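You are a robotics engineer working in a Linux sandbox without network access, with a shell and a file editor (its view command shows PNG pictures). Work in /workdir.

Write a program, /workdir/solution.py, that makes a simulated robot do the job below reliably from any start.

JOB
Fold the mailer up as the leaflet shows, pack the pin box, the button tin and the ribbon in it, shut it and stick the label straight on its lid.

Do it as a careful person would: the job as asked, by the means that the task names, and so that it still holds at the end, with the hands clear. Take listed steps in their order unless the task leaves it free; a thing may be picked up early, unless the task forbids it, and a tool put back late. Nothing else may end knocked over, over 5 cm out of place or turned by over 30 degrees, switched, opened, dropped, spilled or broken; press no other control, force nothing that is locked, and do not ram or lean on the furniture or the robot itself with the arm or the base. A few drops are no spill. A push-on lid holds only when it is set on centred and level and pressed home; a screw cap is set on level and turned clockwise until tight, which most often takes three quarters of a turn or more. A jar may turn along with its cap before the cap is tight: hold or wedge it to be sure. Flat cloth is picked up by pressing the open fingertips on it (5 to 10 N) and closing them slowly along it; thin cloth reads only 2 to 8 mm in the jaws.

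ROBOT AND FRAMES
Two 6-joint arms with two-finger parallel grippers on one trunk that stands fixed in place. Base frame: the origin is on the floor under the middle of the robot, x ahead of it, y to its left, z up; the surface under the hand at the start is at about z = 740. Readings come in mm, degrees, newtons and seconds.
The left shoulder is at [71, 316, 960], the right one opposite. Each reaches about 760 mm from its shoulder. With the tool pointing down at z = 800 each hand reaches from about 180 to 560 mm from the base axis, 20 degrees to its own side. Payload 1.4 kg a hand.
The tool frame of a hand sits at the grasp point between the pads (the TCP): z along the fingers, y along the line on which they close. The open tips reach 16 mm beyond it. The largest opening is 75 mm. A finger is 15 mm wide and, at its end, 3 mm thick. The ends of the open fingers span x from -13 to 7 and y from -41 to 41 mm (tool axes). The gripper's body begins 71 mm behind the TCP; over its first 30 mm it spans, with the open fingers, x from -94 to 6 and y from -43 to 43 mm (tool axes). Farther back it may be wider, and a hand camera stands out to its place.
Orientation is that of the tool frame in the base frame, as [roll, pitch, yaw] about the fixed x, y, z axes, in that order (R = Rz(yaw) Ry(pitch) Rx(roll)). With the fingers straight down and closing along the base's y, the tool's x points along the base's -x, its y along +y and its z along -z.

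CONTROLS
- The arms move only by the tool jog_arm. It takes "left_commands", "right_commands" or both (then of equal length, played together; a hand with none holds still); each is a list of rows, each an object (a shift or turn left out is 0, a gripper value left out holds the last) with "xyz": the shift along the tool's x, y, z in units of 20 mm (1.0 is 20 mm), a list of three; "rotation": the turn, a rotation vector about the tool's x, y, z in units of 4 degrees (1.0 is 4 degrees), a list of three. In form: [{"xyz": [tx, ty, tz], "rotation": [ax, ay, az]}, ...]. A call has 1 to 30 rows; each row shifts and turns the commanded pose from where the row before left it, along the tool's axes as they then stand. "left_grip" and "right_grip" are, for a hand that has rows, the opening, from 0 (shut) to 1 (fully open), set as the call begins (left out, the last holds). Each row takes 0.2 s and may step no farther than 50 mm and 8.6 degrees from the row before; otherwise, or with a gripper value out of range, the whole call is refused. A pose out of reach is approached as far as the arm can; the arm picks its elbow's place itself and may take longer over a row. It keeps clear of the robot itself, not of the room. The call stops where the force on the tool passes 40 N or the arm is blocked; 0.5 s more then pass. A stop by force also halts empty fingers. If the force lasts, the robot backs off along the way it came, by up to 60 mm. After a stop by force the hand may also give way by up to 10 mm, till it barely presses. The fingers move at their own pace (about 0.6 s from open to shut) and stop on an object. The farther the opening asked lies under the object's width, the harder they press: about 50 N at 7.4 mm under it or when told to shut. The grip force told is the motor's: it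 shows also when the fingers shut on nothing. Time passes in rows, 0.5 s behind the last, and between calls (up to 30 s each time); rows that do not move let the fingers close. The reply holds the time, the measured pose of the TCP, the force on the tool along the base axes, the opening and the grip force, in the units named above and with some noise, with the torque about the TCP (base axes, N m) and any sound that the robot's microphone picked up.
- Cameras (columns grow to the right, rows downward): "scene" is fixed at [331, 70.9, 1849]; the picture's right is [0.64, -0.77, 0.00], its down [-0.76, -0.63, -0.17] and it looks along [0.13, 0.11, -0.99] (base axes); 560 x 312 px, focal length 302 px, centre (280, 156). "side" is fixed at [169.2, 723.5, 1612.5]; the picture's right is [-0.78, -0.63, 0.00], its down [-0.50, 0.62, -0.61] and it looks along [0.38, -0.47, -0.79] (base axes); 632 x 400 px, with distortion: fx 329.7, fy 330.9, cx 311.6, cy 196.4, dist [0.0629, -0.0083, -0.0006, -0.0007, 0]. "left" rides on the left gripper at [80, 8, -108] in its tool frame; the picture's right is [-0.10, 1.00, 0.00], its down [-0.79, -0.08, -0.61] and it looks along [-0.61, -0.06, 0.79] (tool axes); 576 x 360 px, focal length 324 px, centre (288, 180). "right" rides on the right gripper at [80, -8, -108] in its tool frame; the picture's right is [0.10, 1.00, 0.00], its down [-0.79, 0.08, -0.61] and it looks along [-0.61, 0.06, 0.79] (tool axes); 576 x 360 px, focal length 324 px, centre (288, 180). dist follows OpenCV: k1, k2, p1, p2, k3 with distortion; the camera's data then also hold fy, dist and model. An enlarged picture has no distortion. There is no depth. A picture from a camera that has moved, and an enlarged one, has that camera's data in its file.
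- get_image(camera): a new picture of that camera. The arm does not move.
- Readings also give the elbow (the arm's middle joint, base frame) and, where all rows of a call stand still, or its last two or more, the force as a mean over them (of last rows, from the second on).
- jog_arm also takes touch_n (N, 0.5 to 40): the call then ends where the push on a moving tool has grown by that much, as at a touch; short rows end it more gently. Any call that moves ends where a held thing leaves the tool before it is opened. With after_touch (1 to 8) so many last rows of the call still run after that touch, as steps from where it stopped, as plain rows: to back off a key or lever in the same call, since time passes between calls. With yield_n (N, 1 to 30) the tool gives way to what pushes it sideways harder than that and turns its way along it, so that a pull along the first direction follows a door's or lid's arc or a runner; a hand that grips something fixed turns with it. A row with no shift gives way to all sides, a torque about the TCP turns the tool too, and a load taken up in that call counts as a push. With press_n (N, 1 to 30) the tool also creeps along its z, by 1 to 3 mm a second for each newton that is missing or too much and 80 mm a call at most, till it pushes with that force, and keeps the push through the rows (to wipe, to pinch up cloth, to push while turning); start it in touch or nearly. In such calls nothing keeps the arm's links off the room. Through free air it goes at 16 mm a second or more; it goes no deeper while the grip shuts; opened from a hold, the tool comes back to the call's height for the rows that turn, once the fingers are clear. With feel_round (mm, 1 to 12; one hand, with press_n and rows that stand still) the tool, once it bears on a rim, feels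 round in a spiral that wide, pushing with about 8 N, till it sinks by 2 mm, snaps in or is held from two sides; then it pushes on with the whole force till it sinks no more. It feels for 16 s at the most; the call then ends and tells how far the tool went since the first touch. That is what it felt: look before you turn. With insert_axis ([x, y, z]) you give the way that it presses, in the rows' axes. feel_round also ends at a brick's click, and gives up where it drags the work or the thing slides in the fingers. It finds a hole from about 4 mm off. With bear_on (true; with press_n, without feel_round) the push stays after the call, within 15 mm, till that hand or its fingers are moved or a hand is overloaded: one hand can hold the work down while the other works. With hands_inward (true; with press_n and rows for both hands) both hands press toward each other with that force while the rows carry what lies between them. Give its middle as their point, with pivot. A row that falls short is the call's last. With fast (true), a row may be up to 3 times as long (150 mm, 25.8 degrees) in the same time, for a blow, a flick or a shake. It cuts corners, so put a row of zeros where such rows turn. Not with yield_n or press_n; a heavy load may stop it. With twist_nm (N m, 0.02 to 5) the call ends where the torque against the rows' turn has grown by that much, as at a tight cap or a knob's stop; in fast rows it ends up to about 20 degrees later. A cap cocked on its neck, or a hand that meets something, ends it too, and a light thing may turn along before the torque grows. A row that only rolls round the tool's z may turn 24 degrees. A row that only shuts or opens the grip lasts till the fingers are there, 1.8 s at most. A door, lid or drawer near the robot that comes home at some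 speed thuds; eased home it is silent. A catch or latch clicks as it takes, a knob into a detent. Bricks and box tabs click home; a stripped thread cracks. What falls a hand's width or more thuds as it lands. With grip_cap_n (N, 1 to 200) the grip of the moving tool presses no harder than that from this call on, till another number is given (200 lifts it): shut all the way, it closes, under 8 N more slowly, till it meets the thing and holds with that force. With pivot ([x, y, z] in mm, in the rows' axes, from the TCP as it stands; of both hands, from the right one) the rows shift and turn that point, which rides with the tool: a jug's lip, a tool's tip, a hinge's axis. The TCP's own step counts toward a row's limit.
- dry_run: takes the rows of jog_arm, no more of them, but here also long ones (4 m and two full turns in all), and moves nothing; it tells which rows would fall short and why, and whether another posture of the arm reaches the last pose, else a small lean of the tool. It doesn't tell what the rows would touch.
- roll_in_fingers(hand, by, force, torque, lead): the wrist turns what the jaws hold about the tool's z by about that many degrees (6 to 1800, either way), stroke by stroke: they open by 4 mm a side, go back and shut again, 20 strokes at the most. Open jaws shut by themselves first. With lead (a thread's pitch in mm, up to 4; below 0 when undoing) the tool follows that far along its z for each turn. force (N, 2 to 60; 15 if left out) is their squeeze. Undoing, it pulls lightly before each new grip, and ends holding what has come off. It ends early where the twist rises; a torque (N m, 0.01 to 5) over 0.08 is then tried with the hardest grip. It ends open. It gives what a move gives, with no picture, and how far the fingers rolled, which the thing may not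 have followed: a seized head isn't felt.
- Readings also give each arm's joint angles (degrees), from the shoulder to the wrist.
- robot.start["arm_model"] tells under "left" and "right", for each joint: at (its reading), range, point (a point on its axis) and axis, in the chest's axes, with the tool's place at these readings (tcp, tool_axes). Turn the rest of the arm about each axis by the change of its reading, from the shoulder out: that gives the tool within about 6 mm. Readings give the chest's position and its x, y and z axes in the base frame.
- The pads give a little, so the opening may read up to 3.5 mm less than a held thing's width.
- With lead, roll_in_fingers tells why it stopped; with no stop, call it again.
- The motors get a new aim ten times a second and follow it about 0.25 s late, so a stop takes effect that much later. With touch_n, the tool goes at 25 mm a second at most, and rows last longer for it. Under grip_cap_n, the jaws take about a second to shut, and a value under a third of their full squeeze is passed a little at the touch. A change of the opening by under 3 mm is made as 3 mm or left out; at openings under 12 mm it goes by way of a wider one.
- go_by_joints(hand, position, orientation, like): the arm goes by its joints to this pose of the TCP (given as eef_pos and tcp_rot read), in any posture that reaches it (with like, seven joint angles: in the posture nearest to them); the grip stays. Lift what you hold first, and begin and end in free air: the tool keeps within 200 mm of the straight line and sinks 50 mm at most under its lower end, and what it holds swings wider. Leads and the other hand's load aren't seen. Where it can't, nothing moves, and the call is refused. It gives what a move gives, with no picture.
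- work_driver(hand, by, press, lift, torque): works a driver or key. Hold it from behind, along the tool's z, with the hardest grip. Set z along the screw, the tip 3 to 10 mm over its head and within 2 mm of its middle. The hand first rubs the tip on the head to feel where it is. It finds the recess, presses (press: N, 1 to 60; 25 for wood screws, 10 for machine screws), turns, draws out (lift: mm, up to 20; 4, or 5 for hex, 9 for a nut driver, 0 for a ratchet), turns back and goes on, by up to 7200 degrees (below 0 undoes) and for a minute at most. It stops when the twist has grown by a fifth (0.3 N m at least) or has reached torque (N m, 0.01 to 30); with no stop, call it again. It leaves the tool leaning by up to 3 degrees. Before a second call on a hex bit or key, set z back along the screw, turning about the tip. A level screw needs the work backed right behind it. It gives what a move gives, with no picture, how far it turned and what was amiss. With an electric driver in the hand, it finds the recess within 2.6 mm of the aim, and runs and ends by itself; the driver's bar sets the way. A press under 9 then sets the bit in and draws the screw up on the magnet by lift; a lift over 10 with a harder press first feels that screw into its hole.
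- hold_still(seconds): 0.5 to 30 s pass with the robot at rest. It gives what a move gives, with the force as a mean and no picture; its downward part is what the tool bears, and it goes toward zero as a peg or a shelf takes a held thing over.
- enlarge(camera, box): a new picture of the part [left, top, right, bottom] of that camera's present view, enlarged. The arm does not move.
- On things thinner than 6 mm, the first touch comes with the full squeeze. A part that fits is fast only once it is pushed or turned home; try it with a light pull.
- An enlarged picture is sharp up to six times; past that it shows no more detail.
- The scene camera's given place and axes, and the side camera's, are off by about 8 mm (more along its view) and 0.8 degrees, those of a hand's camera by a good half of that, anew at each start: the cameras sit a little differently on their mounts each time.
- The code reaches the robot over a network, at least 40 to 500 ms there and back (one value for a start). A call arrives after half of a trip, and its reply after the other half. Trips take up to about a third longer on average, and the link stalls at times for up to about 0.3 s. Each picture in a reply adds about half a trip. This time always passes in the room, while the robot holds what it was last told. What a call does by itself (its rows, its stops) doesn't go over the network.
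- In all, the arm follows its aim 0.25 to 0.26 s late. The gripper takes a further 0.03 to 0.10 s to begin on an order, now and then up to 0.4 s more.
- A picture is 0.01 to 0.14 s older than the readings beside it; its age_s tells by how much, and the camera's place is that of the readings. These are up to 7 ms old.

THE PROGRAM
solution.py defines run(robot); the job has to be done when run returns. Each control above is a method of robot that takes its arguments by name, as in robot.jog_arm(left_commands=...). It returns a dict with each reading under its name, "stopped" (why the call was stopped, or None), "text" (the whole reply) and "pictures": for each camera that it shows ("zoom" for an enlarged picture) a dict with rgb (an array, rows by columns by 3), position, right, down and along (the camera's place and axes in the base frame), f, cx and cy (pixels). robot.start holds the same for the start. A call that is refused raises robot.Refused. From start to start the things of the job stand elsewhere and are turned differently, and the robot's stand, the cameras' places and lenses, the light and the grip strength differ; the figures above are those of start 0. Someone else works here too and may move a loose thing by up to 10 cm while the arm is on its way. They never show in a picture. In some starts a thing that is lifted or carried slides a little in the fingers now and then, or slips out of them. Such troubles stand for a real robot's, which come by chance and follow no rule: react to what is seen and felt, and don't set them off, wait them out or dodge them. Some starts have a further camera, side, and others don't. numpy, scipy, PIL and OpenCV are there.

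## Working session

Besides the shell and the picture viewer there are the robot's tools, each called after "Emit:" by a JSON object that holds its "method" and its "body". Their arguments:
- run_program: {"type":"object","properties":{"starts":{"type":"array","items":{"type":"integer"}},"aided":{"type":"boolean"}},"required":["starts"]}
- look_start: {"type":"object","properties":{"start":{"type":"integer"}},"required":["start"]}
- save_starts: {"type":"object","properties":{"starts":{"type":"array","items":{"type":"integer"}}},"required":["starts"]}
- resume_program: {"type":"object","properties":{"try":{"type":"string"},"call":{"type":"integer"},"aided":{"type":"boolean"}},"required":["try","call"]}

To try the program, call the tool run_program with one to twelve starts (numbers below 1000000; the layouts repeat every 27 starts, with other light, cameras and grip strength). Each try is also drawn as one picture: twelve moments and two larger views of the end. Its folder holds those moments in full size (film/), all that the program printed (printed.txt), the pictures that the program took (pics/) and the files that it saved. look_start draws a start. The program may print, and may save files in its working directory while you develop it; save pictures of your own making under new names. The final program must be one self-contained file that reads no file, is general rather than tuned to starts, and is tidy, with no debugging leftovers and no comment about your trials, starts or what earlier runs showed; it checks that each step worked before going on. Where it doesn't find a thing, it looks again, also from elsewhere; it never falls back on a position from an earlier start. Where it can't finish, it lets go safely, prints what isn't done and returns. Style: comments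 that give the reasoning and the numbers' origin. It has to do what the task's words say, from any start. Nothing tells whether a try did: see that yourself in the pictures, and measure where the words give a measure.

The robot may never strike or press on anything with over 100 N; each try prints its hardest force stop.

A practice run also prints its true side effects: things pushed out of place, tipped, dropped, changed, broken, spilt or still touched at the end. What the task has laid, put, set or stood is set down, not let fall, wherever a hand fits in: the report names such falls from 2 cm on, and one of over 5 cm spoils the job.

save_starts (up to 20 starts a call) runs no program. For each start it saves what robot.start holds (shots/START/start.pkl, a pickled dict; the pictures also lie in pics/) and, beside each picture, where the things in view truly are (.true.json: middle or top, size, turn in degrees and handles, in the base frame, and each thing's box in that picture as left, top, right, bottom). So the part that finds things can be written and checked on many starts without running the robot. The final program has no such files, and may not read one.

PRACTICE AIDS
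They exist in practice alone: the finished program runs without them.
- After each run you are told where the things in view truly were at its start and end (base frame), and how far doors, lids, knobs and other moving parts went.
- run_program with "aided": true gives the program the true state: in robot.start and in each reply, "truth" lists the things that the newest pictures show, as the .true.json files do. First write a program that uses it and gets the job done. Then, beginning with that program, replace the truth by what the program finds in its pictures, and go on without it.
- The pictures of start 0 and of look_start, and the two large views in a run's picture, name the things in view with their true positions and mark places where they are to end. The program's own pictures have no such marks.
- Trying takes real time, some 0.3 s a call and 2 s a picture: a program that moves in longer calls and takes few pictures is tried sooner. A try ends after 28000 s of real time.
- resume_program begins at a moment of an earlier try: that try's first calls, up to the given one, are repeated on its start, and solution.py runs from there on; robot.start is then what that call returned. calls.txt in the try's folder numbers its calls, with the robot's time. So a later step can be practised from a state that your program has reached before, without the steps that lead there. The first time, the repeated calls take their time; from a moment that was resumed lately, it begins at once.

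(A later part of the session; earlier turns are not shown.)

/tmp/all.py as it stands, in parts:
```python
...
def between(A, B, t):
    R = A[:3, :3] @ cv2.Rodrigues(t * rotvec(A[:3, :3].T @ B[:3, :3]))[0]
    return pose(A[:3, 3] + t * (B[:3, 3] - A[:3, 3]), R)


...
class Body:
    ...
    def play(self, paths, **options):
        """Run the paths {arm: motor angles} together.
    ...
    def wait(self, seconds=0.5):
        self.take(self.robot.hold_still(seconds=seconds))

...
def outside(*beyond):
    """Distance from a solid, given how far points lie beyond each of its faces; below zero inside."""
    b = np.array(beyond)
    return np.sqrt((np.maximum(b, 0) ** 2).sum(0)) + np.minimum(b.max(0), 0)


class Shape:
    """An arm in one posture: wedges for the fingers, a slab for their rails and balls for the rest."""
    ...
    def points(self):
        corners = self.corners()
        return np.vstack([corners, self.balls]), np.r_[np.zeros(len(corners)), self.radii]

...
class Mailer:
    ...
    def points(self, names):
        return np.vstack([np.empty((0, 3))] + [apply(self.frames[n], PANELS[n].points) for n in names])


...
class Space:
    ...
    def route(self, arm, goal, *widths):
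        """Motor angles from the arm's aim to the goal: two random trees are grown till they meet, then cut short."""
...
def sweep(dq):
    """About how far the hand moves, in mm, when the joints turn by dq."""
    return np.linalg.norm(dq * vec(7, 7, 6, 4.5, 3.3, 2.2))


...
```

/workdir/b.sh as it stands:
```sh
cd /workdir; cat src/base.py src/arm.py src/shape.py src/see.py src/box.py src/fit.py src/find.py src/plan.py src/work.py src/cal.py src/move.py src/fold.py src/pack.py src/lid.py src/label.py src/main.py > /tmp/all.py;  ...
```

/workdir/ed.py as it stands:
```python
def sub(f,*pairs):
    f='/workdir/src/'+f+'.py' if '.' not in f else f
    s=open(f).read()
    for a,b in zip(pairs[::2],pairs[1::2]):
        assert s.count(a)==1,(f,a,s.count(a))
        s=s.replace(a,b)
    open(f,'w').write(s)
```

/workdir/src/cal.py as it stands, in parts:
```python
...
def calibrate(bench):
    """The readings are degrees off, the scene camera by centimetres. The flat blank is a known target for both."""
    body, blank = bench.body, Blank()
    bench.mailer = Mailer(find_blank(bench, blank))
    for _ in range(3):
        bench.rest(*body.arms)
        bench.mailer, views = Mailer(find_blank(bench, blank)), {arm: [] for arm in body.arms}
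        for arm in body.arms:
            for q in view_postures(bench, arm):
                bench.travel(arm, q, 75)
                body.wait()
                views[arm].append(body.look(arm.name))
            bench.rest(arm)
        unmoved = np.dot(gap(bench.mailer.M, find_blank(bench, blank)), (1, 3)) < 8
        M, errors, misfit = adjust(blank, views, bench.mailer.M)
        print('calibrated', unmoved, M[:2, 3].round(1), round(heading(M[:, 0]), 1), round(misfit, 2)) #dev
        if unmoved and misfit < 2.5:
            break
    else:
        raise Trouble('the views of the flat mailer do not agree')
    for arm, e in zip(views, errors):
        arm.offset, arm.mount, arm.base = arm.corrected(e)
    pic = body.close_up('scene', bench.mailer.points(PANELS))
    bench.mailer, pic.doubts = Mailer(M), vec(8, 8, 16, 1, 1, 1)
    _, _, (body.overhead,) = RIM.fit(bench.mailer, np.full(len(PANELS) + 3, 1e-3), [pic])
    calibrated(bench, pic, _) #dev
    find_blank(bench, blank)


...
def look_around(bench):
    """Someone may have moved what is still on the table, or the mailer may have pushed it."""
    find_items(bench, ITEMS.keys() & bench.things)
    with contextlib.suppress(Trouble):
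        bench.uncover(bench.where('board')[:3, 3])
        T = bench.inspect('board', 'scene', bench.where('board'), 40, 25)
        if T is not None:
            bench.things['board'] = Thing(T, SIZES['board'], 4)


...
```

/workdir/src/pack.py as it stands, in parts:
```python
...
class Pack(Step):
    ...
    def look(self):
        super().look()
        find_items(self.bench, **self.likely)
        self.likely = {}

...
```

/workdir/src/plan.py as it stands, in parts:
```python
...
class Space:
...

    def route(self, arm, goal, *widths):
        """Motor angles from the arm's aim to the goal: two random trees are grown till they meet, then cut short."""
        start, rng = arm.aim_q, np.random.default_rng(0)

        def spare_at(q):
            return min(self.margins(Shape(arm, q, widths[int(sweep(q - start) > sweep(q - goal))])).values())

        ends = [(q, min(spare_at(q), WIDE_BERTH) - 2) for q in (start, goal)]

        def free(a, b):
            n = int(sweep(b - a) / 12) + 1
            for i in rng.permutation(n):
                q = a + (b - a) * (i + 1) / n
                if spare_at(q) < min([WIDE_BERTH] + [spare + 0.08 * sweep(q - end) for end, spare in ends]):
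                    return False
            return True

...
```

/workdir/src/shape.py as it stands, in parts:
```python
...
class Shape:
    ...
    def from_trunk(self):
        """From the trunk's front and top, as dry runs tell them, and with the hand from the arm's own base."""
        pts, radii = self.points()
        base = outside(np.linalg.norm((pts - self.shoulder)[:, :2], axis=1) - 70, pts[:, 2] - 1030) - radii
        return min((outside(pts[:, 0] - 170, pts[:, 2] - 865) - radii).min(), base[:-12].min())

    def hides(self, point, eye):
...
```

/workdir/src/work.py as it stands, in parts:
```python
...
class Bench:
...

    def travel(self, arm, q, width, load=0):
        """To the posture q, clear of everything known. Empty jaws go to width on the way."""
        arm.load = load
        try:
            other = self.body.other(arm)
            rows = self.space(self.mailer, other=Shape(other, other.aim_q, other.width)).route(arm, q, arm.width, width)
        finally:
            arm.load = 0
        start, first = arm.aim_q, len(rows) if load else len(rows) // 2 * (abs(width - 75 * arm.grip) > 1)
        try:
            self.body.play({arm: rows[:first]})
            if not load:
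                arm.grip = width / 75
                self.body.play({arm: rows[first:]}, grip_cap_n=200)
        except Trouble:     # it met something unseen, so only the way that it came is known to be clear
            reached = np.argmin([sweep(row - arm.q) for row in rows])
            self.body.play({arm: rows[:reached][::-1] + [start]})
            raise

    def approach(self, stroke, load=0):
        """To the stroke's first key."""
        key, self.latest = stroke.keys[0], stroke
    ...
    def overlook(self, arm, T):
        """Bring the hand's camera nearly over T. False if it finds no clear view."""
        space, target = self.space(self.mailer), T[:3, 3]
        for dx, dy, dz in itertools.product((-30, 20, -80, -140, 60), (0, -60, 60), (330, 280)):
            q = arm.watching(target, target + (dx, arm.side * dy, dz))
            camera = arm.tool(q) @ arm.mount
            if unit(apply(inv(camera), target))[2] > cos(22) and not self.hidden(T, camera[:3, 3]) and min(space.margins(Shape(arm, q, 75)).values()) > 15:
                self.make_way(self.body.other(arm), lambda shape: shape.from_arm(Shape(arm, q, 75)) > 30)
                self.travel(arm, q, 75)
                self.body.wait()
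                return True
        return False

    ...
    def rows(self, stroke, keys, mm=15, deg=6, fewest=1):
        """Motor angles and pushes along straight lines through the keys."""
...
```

View /workdir/m1.png

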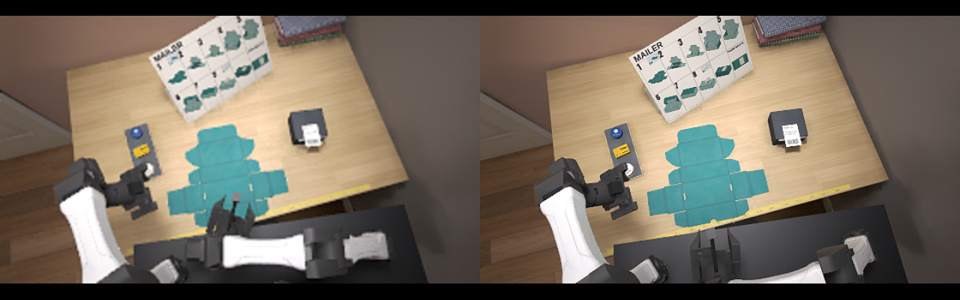

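```bash
cd /workdir && cat > e8.py <<'EOF'
from ed import sub
sub('shape', '''and with the hand from the arm's own base."""
        pts, radii = self.points()
        base = outside(np.linalg.norm((pts - self.shoulder)[:, :2], axis=1) - 70, pts[:, 2] - 1030) - radii
        return min((outside(pts[:, 0] - 170, pts[:, 2] - 865) - radii).min(), base[:-12].min())
''', '''and with the hand from the arms' bases and what is between."""
        pts, radii = self.points()
        x, y, z = pts[:, 0] - self.shoulder[0], np.abs(pts[:, 1]) - abs(self.shoulder[1]), pts[:, 2]
        bases = np.minimum(outside(np.hypot(x, y) - 70, z - 1030), outside(x, y)) - radii
        return min((outside(pts[:, 0] - 170, z - 865) - radii).min(), bases[:-12].min())
''')
sub('plan', '''    def route(self, arm, goal, *widths):
        """Motor angles from the arm's aim to the goal: two random trees are grown till they meet, then cut short."""
''', '''    def route(self, arm, goal, widths, blocked):
        """Motor angles from the arm's aim to the goal, around the blocked ones: two random trees are grown till they meet."""
''', '''for end, spare in ends]):
''', '''for end, spare in ends]) or any(
                        sweep(q - bad) < min(150, 0.8 * sweep(start - bad), 0.8 * sweep(goal - bad)) for bad in blocked):
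''')
sub('work', "def travel(self, arm, q, width, load=0):", "def travel(self, arm, q, width, load=0, blocked=()):", "route(arm, q, arm.width, width)", "route(arm, q, (arm.width, width), blocked)",
'''            self.body.play({arm: rows[:reached][::-1] + [start]})
            raise
''', '''            self.body.play({arm: rows[:reached][::-1] + [start]})
            if len(blocked) > 1 or sweep(rows[reached] - q) < 50:
                raise
            self.travel(arm, q, width, load, (*blocked, rows[reached]))
''', "Shape(arm, q, 75)) > 30)", "Shape(arm, q, 75)) > 90)")
sub('cal', '''                bench.travel(arm, q, 75)
                body.wait()
                views[arm].append(body.look(arm.name))
''', '''                with contextlib.suppress(Trouble):
                    bench.travel(arm, q, 75)
                    body.wait()
                    views[arm].append(body.look(arm.name))
''')
EOF
PYTHONPATH=. python3 e8.py && sh b.sh; cat src/fit.py; sed -n 1,75p src/see.py
```

```text
# ---------------------------------------------------------------------------------------------- seeing the folded mailer

class Rim:
    """Points along the blank's cut edges and creases, each with its panel and the direction across the edge."""
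    CORNER = vec(230, 120)

    def __init__(self):
        self.names = list(PANELS)
        self.map = np.full((390, 460), 255, np.uint8)       # the panel that each square mm belongs to
        for i, panel in enumerate(PANELS.values()):
            cv2.fillPoly(self.map, [np.int32(panel.shape[:, :2] + self.CORNER + 0.5)], i)
        rows = []
        for shape in (OUTLINE, SLOT[::-1], [(-u, v) for u, v in SLOT]):
            for a, b in zip(np.array(shape), np.roll(shape, -1, 0)):
                n = round(np.linalg.norm(b - a) / 3)
                for p in a + np.outer((np.arange(n) + 0.5) / max(n, 1), b - a):
                    out = unit(b - a)[::-1] * [1, -1]
                    depth = [cv2.pointPolygonTest(np.float32(panel.shape[:, :2]), tuple(p - out), True) for panel in PANELS.values()]
                    rows.append([*p, CARD / 2, *out, 0, np.argmax(depth)])
        cuts = len(rows)
        for i, panel in enumerate(list(PANELS.values())[1:], 1):
            ends = panel.shape[np.abs(panel.shape @ panel.out - panel.at) < 1] @ panel.axis
            rows += [[*(panel.hinge + t * panel.axis), *panel.out, i] for t in np.arange(ends.min() + 1.5, ends.max(), 3)]
        rows = np.array(rows)
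        self.points, self.out, self.panel, self.cut = rows[:, :3], rows[:, 3:6], rows[:, 6].astype(int), np.arange(len(rows)) < cuts
        self.parent = np.array([self.names.index(panel.parent or 'floor') for panel in PANELS.values()])[self.panel]
        self.carries = np.eye(len(PANELS), dtype=bool)      # [panel, crease]: does that crease move the panel?
        for i, panel in enumerate(list(PANELS.values())[1:], 1):
            self.carries[i] |= self.carries[self.names.index(panel.parent)]

    def seen(self, mailer, eye):
        """Where a teal face ends as seen from eye: points, the direction away from the teal, and their panels."""
        frames = np.array(list(mailer.frames.values()))
        F = frames[self.panel]
        P = np.einsum('nij,nj->ni', F[:, :3, :3], self.points) + F[:, :3, 3]
        out, before = (np.einsum('nij,nj->ni', G[:, :3, :3], self.out) for G in (F, frames[self.parent]))
        facing, cut = ((eye - P) * F[:, :3, 2]).sum(1, keepdims=True), ((eye - P) * out).sum(1, keepdims=True)
        front = F[:, :3, 2] * np.where(facing > 0, 1, -1)
        away = (np.abs(facing) * out - cut * front) / np.hypot(facing, cut)
        # Where the brown cut shows, teal card behind it ends there too. A crease is an edge if both its panels lie to one side.
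        brown = self.cut & (cut[:, 0] > 0.5 * np.abs(facing[:, 0]))
        ridge = ~self.cut & ((before * away).sum(1) < 0)
        P, away, panel = (np.concatenate([a[self.cut], b[brown], c[ridge]]) for a, b, c in (
            (P + front * CARD / 2, P - front * CARD / 2, P - away * CARD / 2), (away, -away, -away), (self.panel,) * 3))
        free = np.ones(len(P), bool)
        for i, back in enumerate(map(inv, frames)):
            p, e = apply(back, P) - CARD / 2 * Z, apply(back, eye) - CARD / 2 * Z
            behind = np.flatnonzero((p[:, 2] * np.sign(e[2]) < -2) & (panel != i))
            hit = (p[behind] + (e - p[behind]) * p[behind, 2:] / (p[behind, 2:] - e[2]))[:, :2] + self.CORNER + 0.5
            free[behind] &= self.map[tuple(np.int32(np.clip(hit, 0, (459, 389))).T[::-1])] != i
        return P[free], away[free], panel[free]

    def match(self, mailer, camera, pic, scale):
        """For each edge point of the picture: the rim's point that is most like it, its miss in mm, and how far to trust it."""
        R, eye = camera[:3, :3], camera[:3, 3]
        P, away, panel = self.seen(mailer, eye)
        c, m = (P - eye) @ R, away @ R
        rays, normals = pic.edges
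        depth, weight = c[:, 2].mean(), 6 + 2 * scale
        tree = cKDTree(np.c_[depth * c[:, :2] / c[:, 2:], weight * m[:, :2] / np.linalg.norm(m[:, :2], axis=1, keepdims=True)])
        far, i = tree.query(np.c_[depth * rays[:, :2], weight * normals])
        miss = (m[i] * (c[i] - rays * c[i, 2:])).sum(1)
        return P[i], away[i], panel[i], miss, (far < 3 + 2.5 * scale) / (1 + (miss / scale) ** 2) ** 2

    def agreement(self, mailer, cameras, pics, scale):
        """How many edge points agree, less one for each 25 pixels of card left out or of wood covered."""
        total = 0
        for camera, pic in zip(cameras, pics):
            covered = np.zeros(pic.evidence.shape, np.uint8)
            for name, F in mailer.frames.items():
                c = apply(inv(camera) @ F, PANELS[name].shape)
                cv2.fillPoly(covered, [np.int32(pic.centre + pic.f * c[:, :2] / np.maximum(c[:, 2:], 20))], 1)
            wrong = (pic.evidence > 0).sum() - pic.evidence[covered > 0].sum()
            total += self.match(mailer, camera, pic, scale)[-1].sum() - wrong / 25
        return total

    def fit(self, guess, doubts, pics, scales=(24, 14, 8, 4, 2, 1.2)):
        """Move the mailer, its creases and the cameras till the rim lies on the edges seen.

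        doubts are the expected errors of guess: x, y, yaw, then each panel's angle.
        Gives how many edge points agree, the mailer and the cameras' poses."""
        n = len(doubts)
        spread = np.concatenate([doubts] + [pic.doubts for pic in pics])
        x = np.zeros(len(spread))
        for scale in np.repeat(scales, 3):
            M = shifted(guess.M @ pose(0 * Z, turn(Z, x[2])), vec(x[0], x[1], 0))
            mailer = Mailer(M, {name: guess.angles[name] + change for name, change in zip(self.names, x[3:n])})
            hinges = [(M[:3, 3], Z)] + [(apply(F, PANELS[name].hinge), F[:3, :3] @ PANELS[name].axis) for name, F in mailer.frames.items()]
            at, axis = map(np.array, zip(*hinges))
            A, b, cameras = np.diag(spread ** -2), -x * spread ** -2, []
            for k, pic in enumerate(pics):
                own = slice(n + 6 * k, n + 6 * k + 6)
                cameras.append(pic.T @ nudge(x[own]))
                R, eye = cameras[k][:3, :3], cameras[k][:3, 3]
                P, away, panel, miss, trust = self.match(mailer, cameras[k], pic, scale)
                J = np.zeros((len(P), len(x)))
                J[:, :2] = away[:, :2]
                J[:, 2:n] = np.radians(cross(P, away) @ axis.T - away @ cross(axis, at).T)
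                J[:, 3:n] *= self.carries[panel]
                J[:, own] = -np.c_[away @ R, np.radians(cross(P - eye, away) @ R)]
                # Neighbouring points share their errors, so each counts for a fraction only.
                JW = J.T * trust / (2 + 1.2 * scale) ** 2
                A, b = A + JW @ J, b - JW @ miss
            x += np.linalg.solve(A, b)
        return self.agreement(mailer, cameras, pics, 2), mailer, cameras

    def search(self, guesses, pics, loose):
        """As fit, from the best of the guesses; the mailer may have been moved far, and the creases named in loose may
        have any angle. Gives the mailer and the share of the edges seen that it explains."""
        doubts = np.r_[15, 15, 6, [6 if name in loose else 1.5 for name in self.names]]
        edges = max(300, sum(len(pic.edges[0]) for pic in pics))
        better = functools.partial(max, key=lambda found: found[0])
        best = better([self.fit(guess, doubts, pics) for guess in guesses])
        for guess in (guesses[0].folded({'floor': deg}) for deg in (0, guesses[0].angles['back wall'])):
            if best[0] > 0.35 * edges:
                break
            middle = guess.points(PANELS).mean(0)
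            card = np.argwhere(largest(pics[0].evidence > 0))[::9, ::-1]
            shift = pics[0].on_level(card, middle[2]).mean(0) - middle if len(card) else 0 * Z
            for M in [guess.M] + [shifted(about(middle, Z, yaw) @ guess.M, shift) for yaw in (0, 20, -20, 40, -40)]:
                best = better(best, self.fit(Mailer(M, guess.angles), doubts, pics))
        for name in loose:
            _, mailer, cameras = best
            others = [mailer.folded({name: deg}) for deg in range(-20, 125, 10) if abs(deg - mailer.angles[name]) > 7]
            scores = [self.agreement(other, cameras, pics, 7) for other in others]
            if max(scores) > self.agreement(mailer, cameras, pics, 7) + 2:
                found = self.fit(others[np.argmax(scores)], doubts, pics, (8, 4, 2, 1.2))
                best = found if found[0] > best[0] + 6 else best
        return best[1], best[0] / edges


RIM = Rim()


# ---------------------------------------------------------------------------------------------- pictures

TABLE = 740.0
CARD = 3.0


class Picture:
    def __init__(self, data):
        self.rgb, self.f, self.centre = data['rgb'], data['f'], vec(data['cx'], data['cy'])
        R = Rot.from_matrix(np.column_stack([data['right'], data['down'], data['along']])).as_matrix()
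        self.T = pose(data['position'], R)
        self.size = vec(*self.rgb.shape[1::-1])

    def pixels(self, pts):
        p = apply(inv(self.T), pts)
        return self.centre + self.f * p[..., :2] / np.maximum(p[..., 2:], 1)

    def rays(self, px):
        px = np.asarray(px, float)
        return np.concatenate([(px - self.centre) / self.f, np.ones(px.shape[:-1] + (1,))], -1)

    def on_level(self, px, z):
        d = self.rays(px) @ self.T[:3, :3].T
        return self.T[:3, 3] + d * (z - self.T[2, 3]) / np.minimum(d[..., 2:], -0.02)

    def logs(self):
        return np.log(cv2.GaussianBlur(self.rgb.astype(np.float32), (0, 0), 0.7) + 12).transpose(2, 0, 1)

    def tealness(self):
        """Over 0.2 on the card, under -0.1 on the wood, in light and in shadow."""
        im = cv2.GaussianBlur(self.rgb.astype(np.float32), (0, 0), 0.7)
        return ((im[..., 1] + im[..., 2]) / 2 - im[..., 0]) / (im.mean(2) + 15), im

    def evidence(self):
        """1 on teal card, -1 on bare wood, 0 on whatever may hide either."""
        t, im = self.tealness()
        return np.float32(t > 0.2) - ((t < -0.15) & (im.mean(2) > 50))

    def card_edges(self):
        """Points (to a fraction of a pixel) where card borders on wood: there the red is half way up."""
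        t, im = self.tealness()
        k = np.ones((5, 5), np.uint8)
        near = (cv2.dilate(np.uint8(t > 0.2), k) & cv2.dilate(np.uint8((t < -0.05) & (im.mean(2) > 70)), k)) > 0
        hi, lo = cv2.dilate(im[..., 0], k), cv2.erode(im[..., 0], k)
        s, out = im[..., 0] - (hi + lo) / 2, []
        for dy, dx in ((0, 1), (1, 0)):
            cut = np.s_[:s.shape[0] - dy, :s.shape[1] - dx]
            a, b = s[cut], s[dy:, dx:]
            y, x = np.nonzero((a * b < 0) & near[cut] & (np.abs(a - b) > 0.12 * (hi - lo)[cut]))
            w = a[y, x] / (a[y, x] - b[y, x])
            out.append(np.c_[x + dx * w + 0.5, y + dy * w + 0.5])
        return np.vstack(out)

    def edges(self):
        """Rays to where teal card borders on anything redder (there the red is half way up), and which way that lies."""
        t, im = self.tealness()
        k, red = np.ones((5, 5), np.uint8), im[..., 0]
        hi, lo = cv2.dilate(red, k), cv2.erode(red, k)
        near = (cv2.dilate(t, k) > 0.25) & (cv2.erode(t, k) < 0.4 * cv2.dilate(t, k)) & (hi - lo > 18)
        slope = np.dstack([ndimage.gaussian_filter(red, 1.3, order=order) for order in ((0, 1), (1, 0))])
        s, px, normals = red - (hi + lo) / 2, [], []
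        for dy, dx in ((0, 1), (1, 0)):
            cut = np.s_[:s.shape[0] - dy, :s.shape[1] - dx]
            a, b = s[cut], s[dy:, dx:]
            y, x = np.nonzero((a * b < 0) & (near & (np.abs(slope[..., dy]) > np.abs(slope[..., dx])))[cut] & (np.abs(a - b) > 0.12 * (hi - lo)[cut]))
            w = a[y, x] / (a[y, x] - b[y, x])
            px.append(np.c_[x + dx * w + 0.5, y + dy * w + 0.5])
            normals.append(slope[y, x] / np.linalg.norm(slope[y, x], axis=1, keepdims=True))
        px, normals = np.vstack(px), np.vstack(normals)
        some = np.random.default_rng(0).permutation(len(px))[:900]
```

```bash
cd /workdir && wc -l src/*.py && cat exp.py && cat b.sh
```

```text
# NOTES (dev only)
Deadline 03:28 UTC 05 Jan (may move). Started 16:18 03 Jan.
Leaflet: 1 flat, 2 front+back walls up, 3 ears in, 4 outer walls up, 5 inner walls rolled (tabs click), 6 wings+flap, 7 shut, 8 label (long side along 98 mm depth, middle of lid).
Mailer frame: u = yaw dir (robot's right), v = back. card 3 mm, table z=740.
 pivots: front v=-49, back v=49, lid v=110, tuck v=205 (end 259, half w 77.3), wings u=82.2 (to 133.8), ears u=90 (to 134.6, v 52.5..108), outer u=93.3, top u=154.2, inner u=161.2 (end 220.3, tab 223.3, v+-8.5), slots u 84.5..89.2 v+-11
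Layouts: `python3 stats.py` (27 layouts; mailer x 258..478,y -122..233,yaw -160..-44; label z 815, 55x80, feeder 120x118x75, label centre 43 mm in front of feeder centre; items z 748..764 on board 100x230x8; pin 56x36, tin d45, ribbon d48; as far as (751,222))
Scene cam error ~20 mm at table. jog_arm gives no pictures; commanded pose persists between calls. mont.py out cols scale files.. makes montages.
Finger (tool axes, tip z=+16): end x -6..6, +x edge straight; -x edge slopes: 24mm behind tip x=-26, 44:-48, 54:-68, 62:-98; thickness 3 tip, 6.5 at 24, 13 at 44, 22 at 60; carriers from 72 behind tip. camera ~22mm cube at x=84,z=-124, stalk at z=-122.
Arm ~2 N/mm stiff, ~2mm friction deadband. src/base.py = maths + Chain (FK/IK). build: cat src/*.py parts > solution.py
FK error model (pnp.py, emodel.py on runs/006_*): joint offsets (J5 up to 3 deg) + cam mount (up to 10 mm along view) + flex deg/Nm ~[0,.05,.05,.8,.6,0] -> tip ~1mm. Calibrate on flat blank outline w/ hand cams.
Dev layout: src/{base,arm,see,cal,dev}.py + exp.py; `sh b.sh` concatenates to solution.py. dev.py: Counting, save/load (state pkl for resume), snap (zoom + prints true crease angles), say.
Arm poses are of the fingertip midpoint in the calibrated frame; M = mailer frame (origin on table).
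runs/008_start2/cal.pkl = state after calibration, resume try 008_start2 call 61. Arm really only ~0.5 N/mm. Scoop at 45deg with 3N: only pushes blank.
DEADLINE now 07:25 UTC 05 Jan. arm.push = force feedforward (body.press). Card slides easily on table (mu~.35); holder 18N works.
Edge lift WORKS: finger inner face at 15deg from vertical, tip on table, push 4N toward hinge, then raise (friction).
Wrist roll: right hand tool x (camera side) can point +u, -v and diagonals between/around, NOT -u or +v; left mirrored. `python3 dry.py` runs solution.py on a kinematic stand-in (reach check).
   223 src/arm.py
   173 src/base.py
    65 src/box.py
   114 src/cal.py
   117 src/dev.py
    98 src/find.py
   134 src/fit.py
   396 src/fold.py
   148 src/label.py
   131 src/lid.py
    53 src/main.py
   198 src/move.py
   192 src/pack.py
    95 src/plan.py
   220 src/see.py
    68 src/shape.py
   471 src/work.py
  2896 total
STOP = None
cd /workdir; cat src/base.py src/arm.py src/shape.py src/see.py src/box.py src/fit.py src/find.py src/plan.py src/work.py src/cal.py src/move.py src/fold.py src/pack.py src/lid.py src/label.py src/main.py > /tmp/all.py; if [ "$1" = final ]; then grep -v "#dev$" /tmp/all.py > solution.py; else cat /tmp/all.py src/dev.py exp.py > solution.py; fi; python3 -m py_compile solution.py
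```

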